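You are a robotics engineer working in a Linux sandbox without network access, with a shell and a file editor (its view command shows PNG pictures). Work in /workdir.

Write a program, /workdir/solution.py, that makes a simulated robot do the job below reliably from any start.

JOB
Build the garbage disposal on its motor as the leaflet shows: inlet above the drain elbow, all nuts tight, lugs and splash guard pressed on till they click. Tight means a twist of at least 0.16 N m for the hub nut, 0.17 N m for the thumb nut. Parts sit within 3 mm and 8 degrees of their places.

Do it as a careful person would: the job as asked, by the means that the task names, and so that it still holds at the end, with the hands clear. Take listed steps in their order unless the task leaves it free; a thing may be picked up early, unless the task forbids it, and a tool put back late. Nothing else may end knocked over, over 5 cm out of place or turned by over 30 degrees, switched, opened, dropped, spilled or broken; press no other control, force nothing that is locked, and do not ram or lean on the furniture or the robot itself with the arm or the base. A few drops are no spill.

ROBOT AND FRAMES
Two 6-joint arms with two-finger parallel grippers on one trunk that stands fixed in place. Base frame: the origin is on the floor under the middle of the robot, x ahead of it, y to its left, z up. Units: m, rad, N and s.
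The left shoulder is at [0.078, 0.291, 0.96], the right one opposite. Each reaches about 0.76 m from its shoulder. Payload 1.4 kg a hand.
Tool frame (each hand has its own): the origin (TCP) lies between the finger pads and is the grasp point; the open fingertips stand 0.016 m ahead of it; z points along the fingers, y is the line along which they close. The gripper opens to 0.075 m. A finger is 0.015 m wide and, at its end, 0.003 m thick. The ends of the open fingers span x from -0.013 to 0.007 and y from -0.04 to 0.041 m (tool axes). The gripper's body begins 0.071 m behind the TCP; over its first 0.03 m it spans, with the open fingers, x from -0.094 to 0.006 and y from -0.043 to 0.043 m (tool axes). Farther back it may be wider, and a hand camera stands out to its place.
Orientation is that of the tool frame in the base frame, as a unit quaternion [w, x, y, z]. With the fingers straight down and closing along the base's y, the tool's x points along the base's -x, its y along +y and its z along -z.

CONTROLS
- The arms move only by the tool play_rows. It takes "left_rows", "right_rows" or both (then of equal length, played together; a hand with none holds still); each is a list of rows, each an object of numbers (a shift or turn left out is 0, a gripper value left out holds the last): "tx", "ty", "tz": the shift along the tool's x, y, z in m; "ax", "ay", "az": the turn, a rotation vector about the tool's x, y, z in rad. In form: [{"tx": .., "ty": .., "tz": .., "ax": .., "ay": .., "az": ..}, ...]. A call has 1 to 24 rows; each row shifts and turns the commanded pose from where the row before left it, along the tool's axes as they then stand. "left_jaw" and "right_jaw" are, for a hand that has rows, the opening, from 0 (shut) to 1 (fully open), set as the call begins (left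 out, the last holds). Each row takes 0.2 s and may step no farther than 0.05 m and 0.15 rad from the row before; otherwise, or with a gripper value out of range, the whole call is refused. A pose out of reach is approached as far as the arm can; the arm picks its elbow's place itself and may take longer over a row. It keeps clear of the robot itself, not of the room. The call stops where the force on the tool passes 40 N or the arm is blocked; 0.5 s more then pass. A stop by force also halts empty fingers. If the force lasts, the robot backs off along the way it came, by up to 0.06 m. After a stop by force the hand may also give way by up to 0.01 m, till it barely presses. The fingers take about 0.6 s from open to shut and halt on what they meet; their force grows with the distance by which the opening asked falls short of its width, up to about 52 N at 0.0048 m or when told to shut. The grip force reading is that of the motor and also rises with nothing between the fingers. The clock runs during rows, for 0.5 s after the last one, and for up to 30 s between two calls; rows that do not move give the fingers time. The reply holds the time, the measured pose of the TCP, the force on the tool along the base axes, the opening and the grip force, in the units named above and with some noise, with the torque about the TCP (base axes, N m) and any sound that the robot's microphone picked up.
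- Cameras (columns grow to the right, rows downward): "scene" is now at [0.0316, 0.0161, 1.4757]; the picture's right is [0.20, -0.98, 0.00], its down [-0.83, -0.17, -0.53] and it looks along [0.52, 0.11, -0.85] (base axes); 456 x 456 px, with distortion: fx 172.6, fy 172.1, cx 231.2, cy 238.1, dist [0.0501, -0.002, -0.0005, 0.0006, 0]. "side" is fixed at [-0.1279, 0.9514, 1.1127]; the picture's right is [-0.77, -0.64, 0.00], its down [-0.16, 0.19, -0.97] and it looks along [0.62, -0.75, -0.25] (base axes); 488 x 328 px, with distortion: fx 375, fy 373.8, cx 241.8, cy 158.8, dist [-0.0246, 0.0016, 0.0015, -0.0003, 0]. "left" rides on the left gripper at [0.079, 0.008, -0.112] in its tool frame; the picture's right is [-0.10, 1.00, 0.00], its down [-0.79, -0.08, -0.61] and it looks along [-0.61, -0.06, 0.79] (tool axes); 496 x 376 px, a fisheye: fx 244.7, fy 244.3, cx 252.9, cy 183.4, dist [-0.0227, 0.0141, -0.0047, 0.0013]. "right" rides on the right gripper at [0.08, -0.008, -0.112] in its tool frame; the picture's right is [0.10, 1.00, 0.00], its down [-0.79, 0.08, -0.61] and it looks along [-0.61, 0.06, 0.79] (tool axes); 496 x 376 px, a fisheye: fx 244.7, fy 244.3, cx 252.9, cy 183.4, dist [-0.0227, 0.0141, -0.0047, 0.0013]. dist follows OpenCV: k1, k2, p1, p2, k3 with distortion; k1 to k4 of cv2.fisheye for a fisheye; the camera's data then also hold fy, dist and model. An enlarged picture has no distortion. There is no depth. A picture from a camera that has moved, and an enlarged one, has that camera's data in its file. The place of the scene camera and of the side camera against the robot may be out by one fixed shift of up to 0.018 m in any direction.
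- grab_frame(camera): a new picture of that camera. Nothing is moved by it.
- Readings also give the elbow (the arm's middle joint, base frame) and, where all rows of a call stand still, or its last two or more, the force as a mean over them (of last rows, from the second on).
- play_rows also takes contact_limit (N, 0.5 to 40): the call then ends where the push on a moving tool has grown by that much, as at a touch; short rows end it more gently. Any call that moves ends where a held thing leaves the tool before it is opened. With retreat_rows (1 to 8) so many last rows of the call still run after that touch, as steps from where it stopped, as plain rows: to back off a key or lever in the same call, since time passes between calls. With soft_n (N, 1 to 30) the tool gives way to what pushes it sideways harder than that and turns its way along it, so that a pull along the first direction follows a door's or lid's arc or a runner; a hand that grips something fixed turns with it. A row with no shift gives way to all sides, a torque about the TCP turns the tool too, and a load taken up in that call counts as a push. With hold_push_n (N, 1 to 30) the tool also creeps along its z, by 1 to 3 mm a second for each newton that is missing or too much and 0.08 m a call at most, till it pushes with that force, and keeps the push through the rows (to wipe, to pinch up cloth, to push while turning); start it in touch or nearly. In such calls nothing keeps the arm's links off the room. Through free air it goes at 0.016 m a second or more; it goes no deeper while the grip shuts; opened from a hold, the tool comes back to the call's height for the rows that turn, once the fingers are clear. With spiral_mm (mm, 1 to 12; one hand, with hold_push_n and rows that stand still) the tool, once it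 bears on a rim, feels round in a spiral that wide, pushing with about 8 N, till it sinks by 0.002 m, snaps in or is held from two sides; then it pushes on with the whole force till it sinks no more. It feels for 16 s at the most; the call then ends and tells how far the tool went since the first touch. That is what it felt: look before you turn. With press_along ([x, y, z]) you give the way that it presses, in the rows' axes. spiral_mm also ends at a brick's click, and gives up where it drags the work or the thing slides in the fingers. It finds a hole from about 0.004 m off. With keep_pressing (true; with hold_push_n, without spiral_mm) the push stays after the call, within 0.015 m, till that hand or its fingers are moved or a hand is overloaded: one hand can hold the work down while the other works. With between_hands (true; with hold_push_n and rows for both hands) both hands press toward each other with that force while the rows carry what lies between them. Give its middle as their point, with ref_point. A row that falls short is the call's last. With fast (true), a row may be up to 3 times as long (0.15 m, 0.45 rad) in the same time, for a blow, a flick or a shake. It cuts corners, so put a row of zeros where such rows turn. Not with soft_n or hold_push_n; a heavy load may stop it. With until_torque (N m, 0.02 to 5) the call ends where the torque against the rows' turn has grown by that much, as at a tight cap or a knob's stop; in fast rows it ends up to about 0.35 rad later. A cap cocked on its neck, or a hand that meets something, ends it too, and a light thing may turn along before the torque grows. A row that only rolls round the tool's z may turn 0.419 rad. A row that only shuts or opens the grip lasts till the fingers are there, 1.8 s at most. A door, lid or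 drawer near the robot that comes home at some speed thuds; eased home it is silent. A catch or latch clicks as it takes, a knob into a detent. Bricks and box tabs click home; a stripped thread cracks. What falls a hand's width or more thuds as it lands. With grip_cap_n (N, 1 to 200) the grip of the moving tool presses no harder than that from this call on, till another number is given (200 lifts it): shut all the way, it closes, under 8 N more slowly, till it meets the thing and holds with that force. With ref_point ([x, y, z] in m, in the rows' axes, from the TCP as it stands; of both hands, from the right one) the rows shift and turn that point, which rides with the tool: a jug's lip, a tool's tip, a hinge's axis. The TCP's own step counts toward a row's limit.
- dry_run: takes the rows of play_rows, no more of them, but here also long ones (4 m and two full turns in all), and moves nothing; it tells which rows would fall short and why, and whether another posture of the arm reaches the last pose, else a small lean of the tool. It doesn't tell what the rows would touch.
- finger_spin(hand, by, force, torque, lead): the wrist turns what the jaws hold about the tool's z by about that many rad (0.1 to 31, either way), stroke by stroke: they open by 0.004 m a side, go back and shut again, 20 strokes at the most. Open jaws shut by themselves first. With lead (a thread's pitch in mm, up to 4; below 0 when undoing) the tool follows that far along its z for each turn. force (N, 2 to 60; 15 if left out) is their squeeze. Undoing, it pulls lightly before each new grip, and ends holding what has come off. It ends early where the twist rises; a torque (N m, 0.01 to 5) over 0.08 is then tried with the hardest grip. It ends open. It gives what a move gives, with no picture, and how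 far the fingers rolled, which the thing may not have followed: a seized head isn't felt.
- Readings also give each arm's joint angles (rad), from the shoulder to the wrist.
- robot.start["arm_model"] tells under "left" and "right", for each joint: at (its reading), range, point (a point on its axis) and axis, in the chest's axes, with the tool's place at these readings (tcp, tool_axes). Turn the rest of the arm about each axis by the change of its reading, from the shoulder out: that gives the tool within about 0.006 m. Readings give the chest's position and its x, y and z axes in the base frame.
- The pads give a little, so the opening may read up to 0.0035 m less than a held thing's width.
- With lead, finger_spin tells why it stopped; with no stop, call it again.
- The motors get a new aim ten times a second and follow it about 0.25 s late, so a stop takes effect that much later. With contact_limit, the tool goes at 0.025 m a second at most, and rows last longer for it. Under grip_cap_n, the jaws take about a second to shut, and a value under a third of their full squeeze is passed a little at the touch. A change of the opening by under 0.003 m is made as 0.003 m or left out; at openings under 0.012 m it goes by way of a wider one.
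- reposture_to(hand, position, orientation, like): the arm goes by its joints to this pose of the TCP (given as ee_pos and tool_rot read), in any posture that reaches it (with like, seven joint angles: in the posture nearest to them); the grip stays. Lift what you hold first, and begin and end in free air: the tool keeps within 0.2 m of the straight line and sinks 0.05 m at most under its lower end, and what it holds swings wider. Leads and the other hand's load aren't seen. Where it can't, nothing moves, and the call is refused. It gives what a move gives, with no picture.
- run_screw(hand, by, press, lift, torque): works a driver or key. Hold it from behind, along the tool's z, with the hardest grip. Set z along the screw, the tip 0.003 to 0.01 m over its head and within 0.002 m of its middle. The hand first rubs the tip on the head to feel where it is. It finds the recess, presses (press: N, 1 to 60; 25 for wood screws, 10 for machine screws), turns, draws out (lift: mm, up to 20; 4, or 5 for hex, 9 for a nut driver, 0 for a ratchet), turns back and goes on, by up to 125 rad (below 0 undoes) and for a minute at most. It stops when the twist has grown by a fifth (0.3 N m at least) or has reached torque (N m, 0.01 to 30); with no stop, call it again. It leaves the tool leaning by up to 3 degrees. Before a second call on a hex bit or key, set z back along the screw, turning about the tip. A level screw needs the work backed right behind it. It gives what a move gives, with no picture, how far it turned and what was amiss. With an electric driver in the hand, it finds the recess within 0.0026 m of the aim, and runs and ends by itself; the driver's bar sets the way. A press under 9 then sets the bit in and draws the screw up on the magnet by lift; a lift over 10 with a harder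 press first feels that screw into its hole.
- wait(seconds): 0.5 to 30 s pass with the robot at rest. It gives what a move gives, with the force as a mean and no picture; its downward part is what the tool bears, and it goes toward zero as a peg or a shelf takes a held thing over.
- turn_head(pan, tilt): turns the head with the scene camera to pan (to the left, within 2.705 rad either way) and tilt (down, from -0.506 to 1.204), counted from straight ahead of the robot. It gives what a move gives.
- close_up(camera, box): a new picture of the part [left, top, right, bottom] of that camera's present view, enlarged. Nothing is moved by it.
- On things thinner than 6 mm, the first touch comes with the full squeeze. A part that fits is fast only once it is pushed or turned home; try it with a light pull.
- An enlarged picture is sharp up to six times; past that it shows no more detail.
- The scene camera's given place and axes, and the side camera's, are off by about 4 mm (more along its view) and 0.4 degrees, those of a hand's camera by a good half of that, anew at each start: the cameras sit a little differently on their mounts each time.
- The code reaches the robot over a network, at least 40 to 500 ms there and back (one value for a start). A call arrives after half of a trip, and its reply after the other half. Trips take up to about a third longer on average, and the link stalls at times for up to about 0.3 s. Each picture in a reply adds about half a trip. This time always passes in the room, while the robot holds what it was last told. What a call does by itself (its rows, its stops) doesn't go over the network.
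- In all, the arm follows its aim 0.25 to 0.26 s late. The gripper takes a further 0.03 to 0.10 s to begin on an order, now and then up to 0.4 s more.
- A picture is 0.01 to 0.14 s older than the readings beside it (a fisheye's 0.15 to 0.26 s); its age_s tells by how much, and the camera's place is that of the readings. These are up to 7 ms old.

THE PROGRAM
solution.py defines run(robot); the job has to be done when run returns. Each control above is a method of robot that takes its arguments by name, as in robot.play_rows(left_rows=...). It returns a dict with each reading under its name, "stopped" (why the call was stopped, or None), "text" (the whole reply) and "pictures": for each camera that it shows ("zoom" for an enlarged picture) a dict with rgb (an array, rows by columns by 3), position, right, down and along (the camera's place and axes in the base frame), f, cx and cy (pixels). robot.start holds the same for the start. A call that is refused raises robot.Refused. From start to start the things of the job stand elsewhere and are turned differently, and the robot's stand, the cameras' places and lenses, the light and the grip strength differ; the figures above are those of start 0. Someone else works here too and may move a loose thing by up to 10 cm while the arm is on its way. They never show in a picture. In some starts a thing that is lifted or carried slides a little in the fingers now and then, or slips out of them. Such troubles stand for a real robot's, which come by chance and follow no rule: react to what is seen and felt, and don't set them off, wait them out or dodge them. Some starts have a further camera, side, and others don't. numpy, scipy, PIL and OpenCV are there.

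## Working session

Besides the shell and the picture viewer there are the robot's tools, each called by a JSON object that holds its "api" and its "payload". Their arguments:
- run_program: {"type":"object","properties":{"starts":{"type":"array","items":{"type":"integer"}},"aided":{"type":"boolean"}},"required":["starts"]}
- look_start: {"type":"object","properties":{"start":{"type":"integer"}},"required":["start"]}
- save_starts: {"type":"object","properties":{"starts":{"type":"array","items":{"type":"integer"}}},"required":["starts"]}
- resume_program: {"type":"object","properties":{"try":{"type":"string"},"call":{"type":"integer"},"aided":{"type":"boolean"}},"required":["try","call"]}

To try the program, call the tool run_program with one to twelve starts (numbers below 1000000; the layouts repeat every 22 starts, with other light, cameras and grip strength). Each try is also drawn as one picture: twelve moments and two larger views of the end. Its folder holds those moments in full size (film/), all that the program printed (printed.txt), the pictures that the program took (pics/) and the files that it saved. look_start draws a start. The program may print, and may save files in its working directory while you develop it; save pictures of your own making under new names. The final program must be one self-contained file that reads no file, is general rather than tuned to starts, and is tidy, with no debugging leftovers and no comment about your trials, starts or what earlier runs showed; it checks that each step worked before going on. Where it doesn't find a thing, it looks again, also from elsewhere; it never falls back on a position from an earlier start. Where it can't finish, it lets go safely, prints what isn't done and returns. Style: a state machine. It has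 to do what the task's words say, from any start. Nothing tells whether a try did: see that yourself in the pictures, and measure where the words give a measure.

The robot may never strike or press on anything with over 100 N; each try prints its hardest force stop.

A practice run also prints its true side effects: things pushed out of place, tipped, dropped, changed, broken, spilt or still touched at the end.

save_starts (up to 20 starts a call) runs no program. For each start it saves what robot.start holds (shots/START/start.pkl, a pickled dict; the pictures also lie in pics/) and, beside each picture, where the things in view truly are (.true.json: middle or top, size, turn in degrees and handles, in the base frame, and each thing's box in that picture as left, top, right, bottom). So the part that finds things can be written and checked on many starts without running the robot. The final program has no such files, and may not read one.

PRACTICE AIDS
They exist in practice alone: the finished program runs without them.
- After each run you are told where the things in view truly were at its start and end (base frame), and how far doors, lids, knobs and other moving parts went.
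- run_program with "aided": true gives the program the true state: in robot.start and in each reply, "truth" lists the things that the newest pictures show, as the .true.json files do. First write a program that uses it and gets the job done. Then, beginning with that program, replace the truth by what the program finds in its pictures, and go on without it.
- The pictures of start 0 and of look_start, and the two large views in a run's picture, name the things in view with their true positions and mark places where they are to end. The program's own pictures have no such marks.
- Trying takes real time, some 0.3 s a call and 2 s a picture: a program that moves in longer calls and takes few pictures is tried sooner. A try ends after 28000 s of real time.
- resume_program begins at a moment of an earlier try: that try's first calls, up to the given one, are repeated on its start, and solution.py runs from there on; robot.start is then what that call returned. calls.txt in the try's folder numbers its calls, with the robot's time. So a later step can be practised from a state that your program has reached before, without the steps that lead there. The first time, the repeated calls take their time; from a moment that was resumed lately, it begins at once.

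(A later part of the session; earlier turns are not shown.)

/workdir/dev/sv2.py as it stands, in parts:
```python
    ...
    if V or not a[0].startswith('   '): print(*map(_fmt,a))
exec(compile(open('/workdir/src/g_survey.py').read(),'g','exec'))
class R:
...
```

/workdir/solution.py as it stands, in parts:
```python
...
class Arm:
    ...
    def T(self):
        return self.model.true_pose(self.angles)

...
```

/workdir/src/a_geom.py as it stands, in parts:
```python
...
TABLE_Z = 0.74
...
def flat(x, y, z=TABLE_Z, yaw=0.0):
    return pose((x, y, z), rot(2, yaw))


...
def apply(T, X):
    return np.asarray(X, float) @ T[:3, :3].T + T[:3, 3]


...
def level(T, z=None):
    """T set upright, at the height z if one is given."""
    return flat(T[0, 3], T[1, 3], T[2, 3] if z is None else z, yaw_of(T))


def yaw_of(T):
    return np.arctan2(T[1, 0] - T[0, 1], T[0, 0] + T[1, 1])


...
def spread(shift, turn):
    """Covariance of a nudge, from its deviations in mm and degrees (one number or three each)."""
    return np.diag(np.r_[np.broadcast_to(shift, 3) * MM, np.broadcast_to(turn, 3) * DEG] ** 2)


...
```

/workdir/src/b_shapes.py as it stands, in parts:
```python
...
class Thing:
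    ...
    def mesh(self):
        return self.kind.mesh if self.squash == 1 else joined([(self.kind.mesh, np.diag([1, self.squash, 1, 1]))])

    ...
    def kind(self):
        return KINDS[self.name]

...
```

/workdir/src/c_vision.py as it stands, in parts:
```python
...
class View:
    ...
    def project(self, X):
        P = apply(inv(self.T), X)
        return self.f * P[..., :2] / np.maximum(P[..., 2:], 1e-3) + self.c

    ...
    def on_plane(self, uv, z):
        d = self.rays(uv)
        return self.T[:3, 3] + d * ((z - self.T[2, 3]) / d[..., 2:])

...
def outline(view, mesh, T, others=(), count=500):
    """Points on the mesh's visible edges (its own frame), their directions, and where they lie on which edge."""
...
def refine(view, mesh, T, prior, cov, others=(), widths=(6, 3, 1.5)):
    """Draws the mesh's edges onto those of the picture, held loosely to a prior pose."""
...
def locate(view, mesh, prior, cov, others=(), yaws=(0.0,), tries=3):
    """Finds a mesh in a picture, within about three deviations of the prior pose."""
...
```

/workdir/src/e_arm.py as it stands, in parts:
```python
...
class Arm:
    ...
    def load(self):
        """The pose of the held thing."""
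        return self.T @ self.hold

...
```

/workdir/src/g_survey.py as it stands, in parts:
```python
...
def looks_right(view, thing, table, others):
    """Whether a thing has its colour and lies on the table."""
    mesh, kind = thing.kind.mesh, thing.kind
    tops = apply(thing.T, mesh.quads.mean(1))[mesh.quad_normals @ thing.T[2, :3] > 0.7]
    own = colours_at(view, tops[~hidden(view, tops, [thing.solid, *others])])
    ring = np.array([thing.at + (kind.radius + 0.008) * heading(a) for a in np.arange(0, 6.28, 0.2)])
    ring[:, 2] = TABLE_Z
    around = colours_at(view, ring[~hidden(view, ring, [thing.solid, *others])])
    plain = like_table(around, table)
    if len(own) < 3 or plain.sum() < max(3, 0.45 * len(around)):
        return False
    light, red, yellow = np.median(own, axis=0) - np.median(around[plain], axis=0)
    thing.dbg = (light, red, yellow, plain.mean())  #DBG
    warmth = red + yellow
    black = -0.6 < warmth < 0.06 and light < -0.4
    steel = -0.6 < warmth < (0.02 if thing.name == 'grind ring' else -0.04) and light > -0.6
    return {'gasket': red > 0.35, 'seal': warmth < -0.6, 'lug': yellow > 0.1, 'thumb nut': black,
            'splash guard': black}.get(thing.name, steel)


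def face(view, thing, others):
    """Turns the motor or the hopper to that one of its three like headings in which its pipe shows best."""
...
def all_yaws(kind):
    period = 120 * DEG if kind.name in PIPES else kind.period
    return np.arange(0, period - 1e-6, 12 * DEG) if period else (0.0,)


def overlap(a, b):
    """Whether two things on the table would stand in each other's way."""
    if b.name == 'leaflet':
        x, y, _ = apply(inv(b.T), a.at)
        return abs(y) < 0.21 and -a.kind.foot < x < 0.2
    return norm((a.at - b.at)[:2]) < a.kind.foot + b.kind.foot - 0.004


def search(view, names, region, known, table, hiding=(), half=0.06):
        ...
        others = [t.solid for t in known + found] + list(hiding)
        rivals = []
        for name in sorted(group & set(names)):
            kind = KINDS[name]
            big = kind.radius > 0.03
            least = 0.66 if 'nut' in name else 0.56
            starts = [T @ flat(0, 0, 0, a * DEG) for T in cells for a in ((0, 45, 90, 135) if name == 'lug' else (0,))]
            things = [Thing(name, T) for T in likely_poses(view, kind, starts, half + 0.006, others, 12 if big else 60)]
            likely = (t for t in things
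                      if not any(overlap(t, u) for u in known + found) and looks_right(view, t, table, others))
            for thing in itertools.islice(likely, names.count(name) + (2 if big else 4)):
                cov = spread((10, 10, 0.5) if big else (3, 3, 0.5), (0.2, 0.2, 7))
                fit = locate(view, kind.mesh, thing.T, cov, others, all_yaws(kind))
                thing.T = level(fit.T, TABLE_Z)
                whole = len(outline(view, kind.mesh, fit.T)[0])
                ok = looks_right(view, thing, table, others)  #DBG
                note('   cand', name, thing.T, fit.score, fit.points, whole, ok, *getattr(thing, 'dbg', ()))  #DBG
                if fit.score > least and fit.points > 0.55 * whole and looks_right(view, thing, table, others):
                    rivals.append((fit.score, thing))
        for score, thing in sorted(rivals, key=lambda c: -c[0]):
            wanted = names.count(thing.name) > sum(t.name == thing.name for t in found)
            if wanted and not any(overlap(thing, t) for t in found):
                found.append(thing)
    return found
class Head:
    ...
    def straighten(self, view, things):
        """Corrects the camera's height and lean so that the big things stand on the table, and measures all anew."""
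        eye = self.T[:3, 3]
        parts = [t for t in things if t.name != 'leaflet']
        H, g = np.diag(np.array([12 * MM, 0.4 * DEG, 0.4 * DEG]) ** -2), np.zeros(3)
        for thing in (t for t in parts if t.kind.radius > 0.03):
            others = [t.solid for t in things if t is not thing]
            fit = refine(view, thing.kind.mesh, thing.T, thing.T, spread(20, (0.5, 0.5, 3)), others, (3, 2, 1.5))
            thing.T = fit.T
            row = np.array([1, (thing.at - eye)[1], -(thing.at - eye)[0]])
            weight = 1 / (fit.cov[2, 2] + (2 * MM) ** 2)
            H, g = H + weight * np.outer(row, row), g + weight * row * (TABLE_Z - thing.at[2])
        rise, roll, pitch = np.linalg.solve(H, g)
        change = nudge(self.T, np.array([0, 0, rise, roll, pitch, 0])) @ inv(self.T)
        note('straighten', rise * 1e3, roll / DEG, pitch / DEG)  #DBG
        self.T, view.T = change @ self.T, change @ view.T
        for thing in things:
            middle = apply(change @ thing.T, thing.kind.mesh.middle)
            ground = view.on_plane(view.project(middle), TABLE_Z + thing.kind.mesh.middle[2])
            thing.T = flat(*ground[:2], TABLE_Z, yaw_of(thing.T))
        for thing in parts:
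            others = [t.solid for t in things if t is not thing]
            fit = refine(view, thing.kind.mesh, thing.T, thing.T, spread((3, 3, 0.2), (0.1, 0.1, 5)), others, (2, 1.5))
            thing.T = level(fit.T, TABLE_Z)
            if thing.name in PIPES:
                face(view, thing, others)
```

```bash
cd /workdir; for f in dev/x1.py dev/x2.py dev/x3.py dev/x4.py dev/x_base.py dev/sv0.py; do echo "#### $f"; cat $f; done; ls runs | tail -30; python3 -c "
import pickle;d=pickle.load(open('shots/14/start.pkl','rb'));print(d.keys())"
```

```text
#### dev/x1.py
def boot(robot):
    spy=Spy(robot)
    b=restore(spy)
    for a in b.arms:
        a.take(robot.start)
        if not hasattr(a,'aim'): a.aim,a.lead=a.read,np.zeros(6)
    if CFG.get('retruth'):
        CLOCK['n']=CFG['retruth']
        b.things=[Thing(tkind(t),tpose(t)) for t in robot.start['truth'] if tkind(t) in KINDS];note(len(b.things),[t.name for t in b.things])
    return b
def bring(b,thing,*a,**k):
    try: return bring1(b,thing,*a,**k)
    except Setback as e:
        note('SETBACK',e);b.robot.grab_frame(camera='scene');c=[t for t in CLOCK['truth'] if tkind(t)==thing.name];thing.T=tpose(min(c,key=lambda t:norm(np.array(t['centre'])-thing.at)));return bring1(b,thing,*a,**k)
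def bring1(b,thing,seat,on,force=200.,tilt=10*DEG,fussy=1,period=None,drop=0):
    goals=turns(raised(on.T@seat.T,drop),seat.period if period is None else period)
    tr=Planner(b.arms,thing,b.things).best(thing.T,goals,seat.entry+.015-drop,tilt,fussy,True);tr.goal=raised(tr.goal,-drop)
    arm=tr.arm;note('plan',thing.name,arm.name,tr.grip.tilt/DEG,tr.cost,arm.model.angles(tr.goal@tr.grip.T)[0])
    b.pick(arm,thing,tr.grip,force)
    b.travel(arm,raised(tr.goal,seat.entry+.015)@inv(arm.hold))
    b.measure_hold(arm)
    g=b.line_up(arm,seat,tr.goal,seat.entry+.004)
    b.cur=(arm,tr,g,seat);checkpoint(b,'lined '+thing.name);note('truth',truth_of(thing.name),truth_of('motor'))
    return arm,tr,g
def look(b,arm,tr):
    view,ch=b.see_assembly(arm,tr.goal[:3,3]);note('truth',truth_of(arm.held.name),apart(arm.load,ch@tr.goal))
def finish(b,arm,tr,g,thing=None,rise=.04):
    if thing is None:
        thing=arm.held
        b.let_go(arm,tr.grip.width+.006,rise)
    view,ch=b.see_assembly(arm,tr.goal[:3,3],[thing.solid])
    T=ch@tr.goal;T=T@flat(0,0,0,yaw_of(inv(T)@thing.T))
    f=locate(view,thing.kind.mesh,raised(T,.002),spread((1,1,6),(2,2,8)),arm.own_solids()+[(b.assembly()[0],ch@b.motor.T)])
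    shot(view,[(thing.kind.mesh,f.T)],'done',arm.own_solids())
    note('RESULT',thing.name,f.score,apart(f.T,T),truth_of(thing.name))
    thing.T=inv(ch)@f.T;thing.fitted=True
    checkpoint(b,'done '+thing.name)
def said(arm): note('SAID',{k:v for k,v in arm.reply.items() if not k.startswith(('left','right','chest','head','text','truth','pict')) and k!='t'})
#### dev/x2.py
def run(robot):
    spy=Spy(robot);b=restore(spy);arm=b.arms[0];arm.take(robot.start)
    arm.shift(np.array([.008,-.004,-.03]),step=.005);arm.jaws(.04);arm.shift(.07*UP);b.robot.grab_frame(camera='scene');note('end',truth_of('motor'))
    arm.move(pose((.44,.30,.97),tool_axes(.3,10*DEG)))
    rng=np.random.default_rng(0);L=[]
    for mode in range(4):
        for i in range(9):
            d=rng.normal(size=3)*1e-3*(i>0);R=arm.read[:3,:3].T
            off=[np.array([0,.004,.010]),np.array([0,.008,.02]),np.array([0,.004,.010]),np.array([0,0,.004])][mode]
            if mode<2: seq=[off+d,-off]
            elif mode==2: seq=[off+d,0*off,-off/3,-off/3,-off/3]
            else:
                v=np.array([.004,.004,.003]);seq=[d+v,-1.8*v,1.4*v,-1.0*v,.6*v,-.2*v]
            T0=arm.read
            arm.play([np.r_[R@s,0,0,0] for s in seq]+[np.zeros(6)]*(i%2))
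            note(mode,i,apart(arm.read,shifted(T0,d)))
#### dev/x3.py
def run(robot):
    b=boot(robot);m=b.motor;arm,tr,g,seat=b.cur;gd=b.named('splash guard')[0]
    gd.T=m.T@flat(0,0,.22)
    view,ch=b.see_assembly(arm,gd.at)
    G=Grip((15,0),0,15*DEG,20,0,75)
    T=level(ch@gd.T);T=flat(*T[:3,3],bearing(T[:3,3]-arm.base))@G.T
    b.travel(arm,raised(T,.02),.075);arm.settle(raised(T,.006),.9);arm.settle(raised(T,.006));note('over',apart(arm.T,T))
    for d in (.01,.02,.03,.04,.048,.056,.064,.072):
        arm.move(raised(T,-d),step=.006,after=3);b.robot.grab_frame(camera='scene');note('press',d,apart(arm.T,T),arm.reply.get('left_mean force'),arm.gap,truth_of('splash guard'))
        if arm.reply.get('heard') or arm.reply['stopped']: break
    b.see_assembly(arm,gd.at)
    arm.move(raised(T,.03));b.see_assembly(arm,gd.at);note(truth_of('splash guard'))
#### dev/x4.py
def run(robot):
    robot=Spy(robot);b=Bench(robot)
    for a in b.arms: b.park(a)
    r=robot.grab_frame(camera='scene');pic=r['pictures']['scene'];truth=r['truth'];eye=camera_pose(pic)
    X=np.array([(x,y,TABLE_Z) for x in np.arange(-.1,.95,.02) for y in np.arange(-1.1,1.1,.02)])
    near=np.min([norm((X-arm_base(s))[:,:2]) for s in (1,-1)],0)
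    X=X[(near<.84)&((X[:,0]>.16)|(abs(X[:,1])>.5))]
    uv=lens_pixels(pic,apply(inv(eye),X));w=pic['rgb'].shape[1];step=w/6
    uv=uv[((uv>0)&(uv<w)).all(1)]
    cells=np.unique((uv//step).astype(int),axis=0);tiles=[]
    for c in cells:
        box=np.clip(np.r_[c*step-2,(c+1)*step+2],0,w)
        tiles.append((box,robot.close_up(camera='scene',box=[float(v) for v in box])['pictures']['zoom']))
    note(len(cells))
    for a in b.arms:
        away=-a.side*.9
        b.travel(a,pose(a.base+.17*heading(away)+.04*UP,tool_axes(away)))
        truth=truth+robot.grab_frame(camera='scene')['truth'];b.park(a)
    pickle.dump(dict(pic=pic,tiles=tiles,truth=truth),open('scene.pkl','wb'))
#### dev/x_base.py
import numpy as np, os, time, pickle
from scipy.spatial.transform import Rotation as Rot
np.set_printoptions(precision=4,suppress=True,linewidth=170)
R0=np.diag([-1.,1,-1])
def Rx(a): c,s=np.cos(a),np.sin(a); return np.array([[1,0,0],[0,c,-s],[0,s,c]])
def Ry(a): c,s=np.cos(a),np.sin(a); return np.array([[c,0,s],[0,1,0],[-s,0,c]])
def Rz(a): c,s=np.cos(a),np.sin(a); return np.array([[c,-s,0],[s,c,0],[0,0,1]])
def quat(q): return Rot.from_quat([q[1],q[2],q[3],q[0]]).as_matrix()
def rv(R): return Rot.from_matrix(R).as_rotvec()
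def ex(v): return Rot.from_rotvec(v).as_matrix()
def tool(yaw=0,tilt=0,az=None):
    az=yaw if az is None else az
    return Rz(az)@Ry(-tilt)@Rz(yaw-az)@R0
class A:
    def __init__(s,robot,h):
        s.robot=robot;s.h=h;s.take(robot.start);s.cp=s.p.copy();s.cR=s.R.copy()
    def take(s,r):
        s.r=r;s.p=np.array(r[s.h+'_ee_pos']);s.R=quat(r[s.h+'_tool_rot']);s.F=np.array(r[s.h+'_force']);s.q=np.array(r[s.h+'_joint angles'])
    def go(s,p,R=None,step=0.03,still=0,jaw=None,show=True,**kw):
        p=np.array(p,float);R=s.cR if R is None else R
        w=rv(s.cR.T@R);n=int(max(1,np.ceil(np.linalg.norm(p-s.cp)/step),np.ceil(np.linalg.norm(w)/0.13)))
        rows=[];Rc=s.cR.copy()
        for i in range(n):
            t=Rc.T@(p-s.cp)/n;a=w/n
            rows.append(dict(tx=t[0],ty=t[1],tz=t[2],ax=a[0],ay=a[1],az=a[2]));Rc=Rc@ex(a)
        rows+=[dict(tx=0.)]*still
        rows=[{k:float(v) for k,v in r.items()} for r in rows]
        if jaw is not None: kw[s.h+'_jaw']=jaw
        for i in range(0,len(rows),24):
            r=s.robot.play_rows(**{s.h+'_rows':rows[i:i+24]},**kw)
            if r['stopped']: break
        s.take(r);s.cp=p;s.cR=R
        if show: print(s.h,'t',r['t'],'cmd',p,'err mm',(s.p-p)*1000,'deg',np.degrees(rv(s.R@R.T)),'F',s.F,'gap',r[s.h+'_finger_gap'],r['stopped'],list(r['pictures']))
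        if r['stopped']: s.cp=s.p.copy();s.cR=s.R.copy()
        return r
import cv2
def proj(pic,X):
    X=np.atleast_2d(X)-pic['position'];x=X@pic['right'];y=X@pic['down'];z=X@pic['along']
    a,b=x/z,y/z
    m=pic.get('model')
    if m=='fisheye':
        r=np.hypot(a,b)+1e-9;th=np.arctan(r);k=pic['dist'];d=th*(1+k[0]*th**2+k[1]*th**4+k[2]*th**6+k[3]*th**8)/r;a,b=a*d,b*d
    elif m=='radial':
        k=pic['dist'];r2=a*a+b*b;d=1+k[0]*r2+k[1]*r2*r2
        a,b=a*d+2*k[2]*a*b+k[3]*(r2+2*a*a),b*d+k[2]*(r2+2*b*b)+2*k[3]*a*b
    return np.c_[pic['f']*a+pic['cx'],pic.get('fy',pic['f'])*b+pic['cy']]
def boxof(pic,c,rad,minpx=0):
    c=np.array(c);P=np.array([c+rad*np.array(v) for v in [pic['right'],-pic['right'],pic['down'],-pic['down']]])
    u=proj(pic,P);m=(u.max(0)+u.min(0))/2;h=max((u.max(0)-u.min(0)).max(),minpx)/2
    H,W=pic['rgb'].shape[:2]
    return [float(max(0,m[0]-h)),float(max(0,m[1]-h)),float(min(W,m[0]+h)),float(min(H,m[1]+h))]
BASE={'left':np.array([.06,.3]),'right':np.array([.06,-.3])}
def azim(h,p): return np.arctan2(p[1]-BASE[h][1],p[0]-BASE[h][0])
#### dev/sv0.py
from lib import *
def ortho(d,k=500.):
    eye=camera_pose(d['pic']);H=eye[2,3]-TABLE_Z
    T=pose(eye[:3,3],np.array([[0,-1,0],[-1,0,0],[0,0,-1.]]).T);f=k*H
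    W,Hh=int(2.1*k),int(1.1*k);c=np.array([(1.05-eye[1,3])*k,(.98-eye[0,3])*k])
    out=np.zeros((Hh,W,3),np.uint8)
    for box,p in d['tiles']:
        K=np.array([[p['f'],0,p['cx']],[0,p['f'],p['cy']],[0,0,1]]);K2=np.array([[f,0,c[0]],[0,f,c[1]],[0,0,1]])
        M=K2@T[:3,:3].T@camera_pose(p)[:3,:3]@np.linalg.inv(K)
        cv2.warpPerspective(cv2.GaussianBlur(p['rgb'],(0,0),.8),M,(W,Hh),out,cv2.INTER_LINEAR,cv2.BORDER_TRANSPARENT)
    return View(out,T,f,*c)
if __name__=='__main__':
    ims=[ortho(pickle.load(open(f'/workdir/runs/031_start{s}/scene.pkl','rb')),400.).rgb[...,::-1] for s in (0,2,7,15,17,21)]
    cv2.imwrite('/workdir/view/a.png',np.vstack([np.hstack(ims[i:i+2]) for i in (0,2,4)]))
011_start4
012_start14
012_start18
012_start33
013_start14
014_start14
015_start14
016_start14
017_start14
018_start14
019_start14
020_start14
021_start14
022_start14
023_start14
024_start14
025_start14
026_start14
027_start14
028_start14
029_start14
030_start14
031_start0
031_start11
031_start15
031_start17
031_start2
031_start21
031_start3
031_start7
dict_keys(['stopped', 'text', 't', 'left_ee_pos', 'left_tool_rot', 'left_force', 'left_ft_torque', 'left_finger_gap', 'left_finger_force', 'left_joint angles', 'left_elbow', 'right_ee_pos', 'right_tool_rot', 'right_force', 'right_ft_torque', 'right_finger_gap', 'right_finger_force', 'right_joint angles', 'right_elbow', 'chest position', 'chest axes', 'head pan, tilt', 'pictures', 'arm_model'])
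```

```bash
cd /workdir; python3 dev/sv2.py 2,21 v 2>&1 | grep -e '####' -e motor -e hopper -e thumb -e tiles -e leaflet
```

```text
#### start 2
leaflet 0.99 (680 50 754 y-7) 315 -0.05 0.23
   cand hopper (624 706 740 y94) 0.76 435 439 True -0.12 -0.08 -0.15 0.70
   cand motor (763 -274 740 y111) 0.14 219 245 True -0.54 -0.04 -0.05 1.00
   cand thumb nut (347 167 740 y19) 0.76 183 184 True -0.60 -0.05 -0.10 1.00
   cand thumb nut (314 213 740 y4) 0.77 183 182 True -0.55 -0.05 -0.11 1.00
   cand thumb nut (376 212 740 y24) 0.77 186 186 True -0.65 -0.05 -0.11 1.00
   cand thumb nut (525 638 740 y18) 0.59 229 231 True -0.53 -0.05 -0.10 0.46
   cand thumb nut (444 286 740 y4) 0.38 197 198 True -0.82 0.00 -0.00 1.00
   cand thumb nut (329 499 740 y5) 0.49 207 206 True -0.73 -0.02 -0.04 0.92
   cand thumb nut (349 1011 740 y51) 0.39 256 259 True -0.47 -0.02 -0.05 0.46
face hopper 30.12 -22.88 -31.92
tiles 8 (1273, 760, 3) t 2.4 0.3 6.0 0.5 missing ['motor', 'gasket', 'thumb nut']
shift [ 13.35 -10.05] hoppe 2.5,-1.9,0; stopp -0.9,0.9,-0; turnt 0.6,-0.1,-0; lug -0.1,0.9,-1; mount 0.1,-0.3,0; hub n -14.2,-92.9,12; thumb -0.6,1.8,-13; seal 2.0,0.0,0; thumb -0.4,1.7,-15; lug 1.3,-0.1,-1; splas -1.8,1.3,-0; grind 0.3,-0.0,-0;
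#### start 21
leaflet 0.68 (483 -577 734 y-43) 315 -0.25 0.65
   cand hopper (749 -217 740 y94) 0.55 467 467 True -0.18 -0.08 -0.13 0.85
   cand hopper (526 -902 740 y57) 0.43 48 437 True 0.44 -0.02 -0.05 0.80
   cand motor (499 -287 740 y105) 0.55 520 521 True -0.15 -0.05 -0.09 0.84
   cand motor (747 -213 740 y10) 0.32 272 269 True -0.60 -0.06 -0.11 0.85
   cand thumb nut (353 -199 740 y2) 0.73 184 186 True -0.65 -0.04 -0.10 1.00
   cand thumb nut (419 -113 740 y20) 0.70 191 192 True -0.71 -0.03 -0.10 1.00
   cand thumb nut (583 -127 740 y17) 0.70 211 206 True -0.89 -0.05 -0.12 1.00
   cand thumb nut (465 -954 740 y-7) 0.45 260 259 False 0.03 -0.01 -0.01 0.75
   cand thumb nut (323 -532 740 y15) 0.35 208 206 True -0.97 -0.01 -0.02 1.00
   cand thumb nut (8 -618 740 y5) 0.38 204 213 True -0.66 -0.01 -0.01 0.73
   cand thumb nut (405 -277 740 y33) 0.38 197 194 True -0.72 -0.02 -0.02 1.00
tiles 9 (1313, 963, 3) t 2.0 0.4 7.1 0.3 missing ['motor', 'hopper', 'mounting ring', 'splash guard']
shift [-16.02   9.57] seal 0.6,0.3,0; lug 0.7,0.2,-1; hub n 0.3,-0.8,-2; stopp -0.1,-0.4,0; lug -0.8,-0.2,-0; gaske -1.7,-0.2,0; thumb 0.5,0.0,-14; turnt -0.1,0.6,0; grind 0.0,-0.4,-0; thumb 0.1,0.1,15; thumb -0.7,0.1,-13;
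```

```bash
cd /workdir; python3 dev/sv2.py 2,21 v 2>&1 | grep -e '####' -e 'cand hub' -e 'cand stop' -e 'cand turn' -e 'cand splash' -e 'cand mount' -e 'cand grind' -e 'cand gask'
```

```text
#### start 2
   cand grind ring (387 -67 740 y0) 0.36 629 630 True -0.19 0.00 -0.01 1.00
   cand grind ring (358 549 740 y-3) 0.62 636 637 True -0.08 -0.04 -0.07 1.00
   cand grind ring (542 -86 740 y-2) 0.45 639 639 True -0.16 -0.06 -0.10 1.00
   cand hub nut (354 170 740 y48) 0.79 119 119 True -0.59 -0.05 -0.10 1.00
   cand hub nut (320 217 740 y7) 0.79 119 119 True -0.53 -0.05 -0.11 1.00
   cand hub nut (625 607 740 y31) 0.55 126 126 True -0.05 -0.09 -0.15 1.00
   cand hub nut (621 536 740 y38) 0.64 109 118 True -0.08 -0.07 -0.11 0.54
   cand hub nut (721 359 740 y29) 0.70 118 118 True -0.05 -0.06 -0.11 0.72
   cand mounting ring (562 -90 740 y42) 0.80 664 663 True -0.15 -0.06 -0.10 1.00
   cand splash guard (399 -69 740 y-1) 0.70 616 616 True -0.91 -0.05 -0.10 1.00
   cand splash guard (541 -351 740 y4) 0.22 219 220 True -0.60 -0.07 -0.08 0.86
   cand stopper (442 128 740 y-1) 0.82 329 331 True -0.17 -0.06 -0.11 1.00
   cand stopper (555 -344 740 y-1) 0.36 124 121 True -0.40 -0.05 -0.07 0.80
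   cand stopper (632 515 740 y-1) 0.43 327 327 True -0.36 -0.07 -0.11 0.61
   cand turntable (570 107 740 y-176) 0.82 589 592 True -0.17 -0.06 -0.10 1.00
   cand turntable (554 -357 740 y146) 0.33 184 185 True -0.59 -0.06 -0.08 0.77
#### start 21
   cand gasket (675 123 740 y-1) 0.74 725 727 True -0.68 0.69 0.13 0.65
   cand grind ring (522 -8 740 y4) 0.71 637 637 True -0.06 -0.04 -0.06 1.00
   cand grind ring (394 -462 740 y3) 0.29 633 633 True -0.10 0.01 -0.00 1.00
   cand grind ring (245 -605 740 y-2) 0.42 638 636 True -0.07 -0.02 -0.03 0.75
   cand hub nut (246 -215 740 y14) 0.81 117 117 True 0.15 -0.09 -0.16 1.00
   cand hub nut (657 -174 740 y21) 0.61 121 121 True -0.09 -0.07 -0.13 0.96
   cand hub nut (695 -259 740 y18) 0.72 123 123 True 0.33 -0.04 -0.06 0.67
   cand hub nut (750 -313 740 y12) 0.53 125 125 True -0.05 -0.08 -0.14 0.67
   cand hub nut (494 -313 740 y-7) 0.73 124 124 True 0.52 -0.06 -0.11 0.47
   cand mounting ring (263 -632 740 y57) 0.51 647 650 True -0.23 -0.05 -0.07 0.90
   cand mounting ring (736 -209 740 y35) 0.46 653 655 True -0.25 -0.06 -0.11 0.70
   cand stopper (231 -353 740 y1) 0.79 329 328 True -0.06 -0.06 -0.11 1.00
   cand turntable (408 -482 740 y45) 0.72 595 597 True -0.20 -0.05 -0.08 1.00
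```

View /workdir/view/a.png

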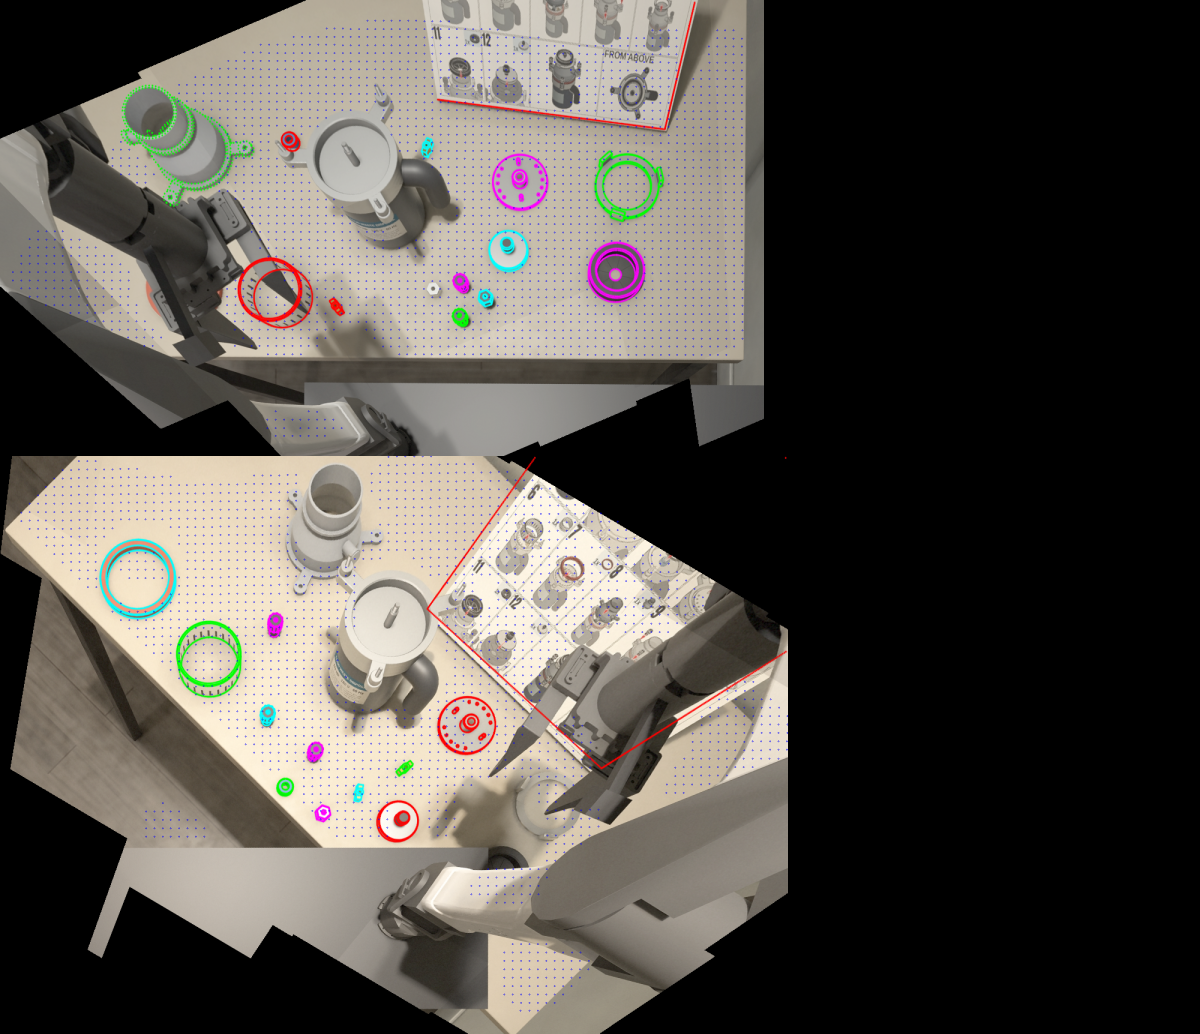

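```bash
cd /workdir; python3 - <<'E'
import re
p='src/g_survey.py';s=open(p).read()
s=s.replace("""    steel = -0.6 < warmth < (0.02 if thing.name == 'grind ring' else -0.04) and light > -0.6
    return {'gasket': red > 0.35, 'seal': warmth < -0.6, 'lug': yellow > 0.1, 'thumb nut': black,
            'splash guard': black}.get(thing.name, steel)
""","""    steel = -0.6 < warmth < (0.02 if thing.name == 'grind ring' else -0.04) and light > -0.42
    return {'gasket': red > 0.35, 'seal': warmth < -0.6, 'lug': yellow > 0.1, 'thumb nut': black,
            'splash guard': black, 'motor': steel or black, 'hopper': steel or black}.get(thing.name, steel)
""")
s=s.replace("""            likely = (t for t in things
                      if not any(overlap(t, u) for u in known + found) and looks_right(view, t, table, others))
            for thing in itertools.islice(likely, names.count(name) + (2 if big else 4)):
                cov = spread((10, 10, 0.5) if big else (3, 3, 0.5), (0.2, 0.2, 7))
                fit = locate(view, kind.mesh, thing.T, cov, others, all_yaws(kind))
                thing.T = level(fit.T, TABLE_Z)
                whole = len(outline(view, kind.mesh, fit.T)[0])
""","""            likely = (t for t in things if not any(overlap(t, u) for u in known + found)
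                      and (name in PIPES or looks_right(view, t, table, others)))
            for thing in itertools.islice(likely, names.count(name) + (2 if big else 4)):
                cov = spread((10, 10, 5) if big else (3, 3, 0.5), (0.2, 0.2, 7))
                fit = locate(view, kind.mesh, thing.T, cov, others, all_yaws(kind))
                thing.T = fit.T
                if name in PIPES and fit.score > 0.4:
                    face(view, thing, others)
                    fit = refine(view, kind.mesh, thing.T, thing.T, cov, others, (3, 2, 1.5))
                thing.T = grounded(view, kind, fit.T)
                whole = len(outline(view, kind.mesh, fit.T)[0])
""")
s=s.replace("""def overlap(a, b):""","""def grounded(view, kind, T):
    \"\"\"The pose on the table at which a thing shows at the same place in the view as at T.\"\"\"
    middle = view.on_plane(view.project(apply(T, kind.mesh.middle)), TABLE_Z + kind.mesh.middle[2])
    return flat(*middle[:2], TABLE_Z, yaw_of(T))


def overlap(a, b):""")
s=s.replace("""            middle = apply(change @ thing.T, thing.kind.mesh.middle)
            ground = view.on_plane(view.project(middle), TABLE_Z + thing.kind.mesh.middle[2])
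            thing.T = flat(*ground[:2], TABLE_Z, yaw_of(thing.T))
""","""            thing.T = grounded(view, thing.kind, change @ thing.T)
""")
s=s.replace("""            if thing.name in PIPES:
                face(view, thing, others)
""","")
s=s.replace("""            thing.T = level(fit.T, TABLE_Z)
""","""            thing.T = level(fit.T, TABLE_Z)
""")
open(p,'w').write(s)
E
python3 dev/sv2.py 0,2,3,7,11,15,17,21 v 2>&1 | grep -e '####' -e 'cand motor.*True' -e 'cand hopper.*True' -e tiles -e shift -e face -e leaflet| cut -c1-330
```

```text
#### start 0
leaflet 0.97 (732 -224 762 y-0) 315 -0.04 0.24
face hopper 37.15 -15.35 -24.13
   cand hopper (726 478 740 y102) 0.78 447 447 True -0.17 -0.08 -0.14 1.00
face motor 17.46 -43.73 -20.20
   cand motor (577 64 740 y-6) 0.82 493 492 True -0.18 -0.05 -0.09 1.00
   cand motor (774 530 740 y62) 0.17 277 275 True -2.59 -0.09 -0.13 0.74
tiles 13 (1799, 855, 3) t 2.5 0.6 11.1 0.8 missing []
shift [3.69 5.2 ] motor -0.6,-1.0,-1; hoppe 3.1,-2.5,-0; seal 0.1,-1.1,-0; lug 0.2,0.1,1; turnt -1.7,-0.2,-1; mount -2.7,0.6,-1; stopp -2.0,0.7,0; lug 0.5,0.0,1; hub n -1.5,0.1,-6; grind 1.7,-0.4,0; gaske 1.6,-0.4,-0; thumb 0.0,-0.0,-15; splas -1.3,0.1,-0; thumb -0.1,0.2,-14; thumb 0.6,0.1,-12;
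#### start 2
leaflet 0.99 (680 50 754 y-7) 315 -0.05 0.23
face hopper 29.91 -21.40 -32.57
   cand hopper (625 708 740 y94) 0.80 434 437 True -0.10 -0.08 -0.15 0.67
   cand hopper (843 -316 740 y3) 0.17 202 202 True -0.52 -0.01 -0.00 0.75
   cand motor (762 -274 740 y111) 0.14 229 252 True -0.56 -0.04 -0.05 0.90
face motor -12.10 -46.42 -3.92
   cand motor (509 346 740 y-103) 0.57 516 514 True -0.21 -0.06 -0.09 0.96
tiles 8 (1273, 760, 3) t 2.3 0.3 7.6 0.6 missing ['gasket', 'seal']
shift [12.05 -7.53] hoppe 3.1,-2.1,-0; motor 0.1,0.0,-13; stopp -1.0,-0.3,0; mount -0.5,-1.7,0; turnt 0.4,-1.3,-0; lug 0.0,0.5,-0; thumb -0.6,0.8,-12; thumb -0.3,0.8,15; thumb -0.9,0.1,-11; hub n 252.2,269.3,23; lug 1.2,-1.3,-1; splas -2.1,-0.1,0; grind 0.6,0.0,-0;
#### start 3
leaflet 0.98 (-180 -628 740 y-75) 25 -0.92 0.06
leaflet 0.97 (794 -197 755 y-4) 315 -0.10 0.21
face hopper -7.48 27.80 1.68
   cand hopper (786 383 740 y136) 0.78 434 435 True -0.13 -0.08 -0.14 1.00
   cand motor (785 373 740 y43) 0.33 254 262 True -0.63 -0.06 -0.12 1.00
face motor 17.28 -40.30 -42.87
   cand motor (613 79 740 y20) 0.80 499 500 True -0.19 -0.05 -0.08 1.00
face motor 0.00 7.20 0.00
tiles 8 (1246, 544, 3) t 1.9 0.2 6.3 0.8 missing []
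shift [-6.04  0.15] motor 0.2,-0.7,-0; hoppe 3.1,-2.0,-1; seal 0.9,0.1,0; turnt -0.8,-0.4,-0; gaske 2.2,0.1,0; hub n 0.9,-0.3,2; mount -1.9,0.2,1; lug -0.1,-0.3,-1; stopp 0.5,0.1,0; lug -0.9,-0.3,0; grind 1.9,0.8,-0; thumb 0.0,0.2,14; thumb -0.1,0.4,-15; splas -1.5,-0.1,0; thumb -0.1,0.0,15;
#### start 7
leaflet 0.98 (731 -61 754 y-4) 315 -0.04 0.23
face hopper -8.90 -25.40 32.00
   cand hopper (674 407 740 y-114) 0.79 464 466 True -0.14 -0.08 -0.14 0.96
face motor -12.14 -24.39 71.65
   cand motor (543 159 740 y-90) 0.79 526 527 True -0.17 -0.06 -0.10 1.00
tiles 11 (1597, 801, 3) t 2.2 0.4 8.8 0.8 missing ['seal']
shift [-10.66   7.35] motor 0.0,-0.8,-0; hoppe 1.4,0.7,-1; lug -0.4,0.3,-0; stopp -0.3,-0.7,0; lug 0.5,0.5,-1; mount -1.8,-0.0,-0; turnt -0.6,-0.4,0; hub n -0.0,-0.3,6; grind 0.8,0.3,-0; thumb -0.3,-1.0,13; thumb 0.8,0.3,12; splas -1.3,-0.3,0; thumb 0.2,0.0,14; gaske 1.5,0.0,0;
#### start 11
leaflet 0.97 (679 126 756 y3) 315 -0.04 0.22
face hopper 14.60 -29.86 -11.65
   cand hopper (673 609 740 y7) 0.79 430 430 True -0.15 -0.08 -0.14 1.00
   cand hopper (533 -80 740 y46) 0.25 470 472 True -0.16 -0.02 -0.03 0.83
face motor 2.26 -0.96 -27.30
face motor 0.00 0.00 -4.03
face motor 0.00 -0.51 -44.24
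   cand motor (502 924 740 y31) 0.51 193 189 True -2.21 -0.07 -0.09 0.65
tiles 16 (1772, 963, 3) t 2.3 0.6 10.1 0.5 missing ['motor', 'gasket', 'lug']
shift [-6.41  8.34] hoppe -1.7,-0.1,0; seal 0.4,0.6,-0; mount -0.4,-0.5,0; stopp -0.3,-1.0,0; turnt 0.4,-0.8,-0; hub n 0.0,-0.0,-5; lug -0.1,0.0,0; thumb 0.6,0.1,12; thumb 1.0,0.8,14; splas -0.5,-0.8,0; thumb -0.0,1.0,10; grind 1.0,1.4,0;
#### start 15
leaflet 0.95 (732 382 757 y51) 315 -0.03 0.26
   cand hopper (499 890 740 y106) 0.24 420 419 True -1.04 -0.01 -0.03 0.69
   cand motor (787 602 740 y125) 0.15 42 337 True -2.40 -0.09 -0.18 1.00
face motor -3.08 -15.83 70.32
   cand motor (383 460 740 y-46) 0.76 527 523 True -0.20 -0.07 -0.10 0.86
tiles 10 (1489, 962, 3) t 2.1 0.4 8.8 0.4 missing ['hopper', 'gasket', 'grind ring']
shift [-9.14 11.73] motor -1.1,-1.9,1; seal 1.0,-1.9,0; lug 0.4,-1.5,1; mount -1.4,2.4,0; turnt -0.8,0.4,0; hub n 0.8,-1.1,-0; lug -0.9,-1.7,0; stopp -0.1,0.4,-0; splas -0.3,1.0,0; thumb 1.2,-0.4,14; thumb 0.1,0.7,14; thumb 0.6,0.5,-14;
#### start 17
leaflet 0.66 (536 -189 747 y-45) 315 -0.14 0.23
   cand hopper (599 -779 740 y91) 0.36 438 438 True 0.04 -0.00 -0.04 0.56
   cand hopper (513 -920 740 y-5) 0.26 362 361 True -1.29 -0.01 -0.01 0.60
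face motor -4.20 -31.25 0.00
   cand motor (512 -912 740 y-118) 0.62 236 235 True -2.67 -0.06 -0.10 0.56
face motor 15.82 0.00 0.00
tiles 9 (1205, 963, 3) t 2.0 0.3 7.2 0.2 missing ['hopper', 'mounting ring', 'turntable', 'splash guard', 'stopper', 'hub nut']
shift [-6.94 12.66] motor 7.6,-536.4,18; seal -0.8,0.5,0; gaske 0.5,0.5,-0; lug -1.2,-0.4,1; lug 1.9,1.0,-0; thumb 0.0,-0.6,15; thumb -0.4,-0.8,-14; thumb -2.0,0.0,-12; grind 1.5,0.4,-0;
#### start 21
leaflet 0.68 (483 -577 734 y-43) 315 -0.25 0.65
face hopper -25.89 32.84 -11.03
   cand hopper (751 -218 740 y-146) 0.76 459 459 True -0.17 -0.08 -0.14 0.85
face motor -31.03 68.49 -11.28
   cand motor (497 -286 740 y-135) 0.82 526 525 True -0.17 -0.05 -0.09 0.95
   cand motor (750 -217 740 y9) 0.33 266 269 True -0.40 -0.06 -0.10 0.88
face motor 0.00 0.00 -11.28
tiles 9 (1313, 963, 3) t 2.1 0.3 8.8 0.7 missing ['splash guard']
shift [-12.15   7.79] motor -1.0,-0.0,-0; hoppe 1.0,0.6,0; gaske -0.9,0.1,0; seal 0.3,0.4,0; lug 0.4,0.1,-1; stopp -0.4,-0.4,-0; turnt 0.2,-0.2,0; hub n 0.0,-0.7,1; lug -0.8,-0.3,-0; grind 0.2,-0.2,-0; thumb 0.3,0.0,-13; thumb -0.0,0.0,14; thumb -0.1,0.0,-13; mount -0.7,-0.0,2;
```

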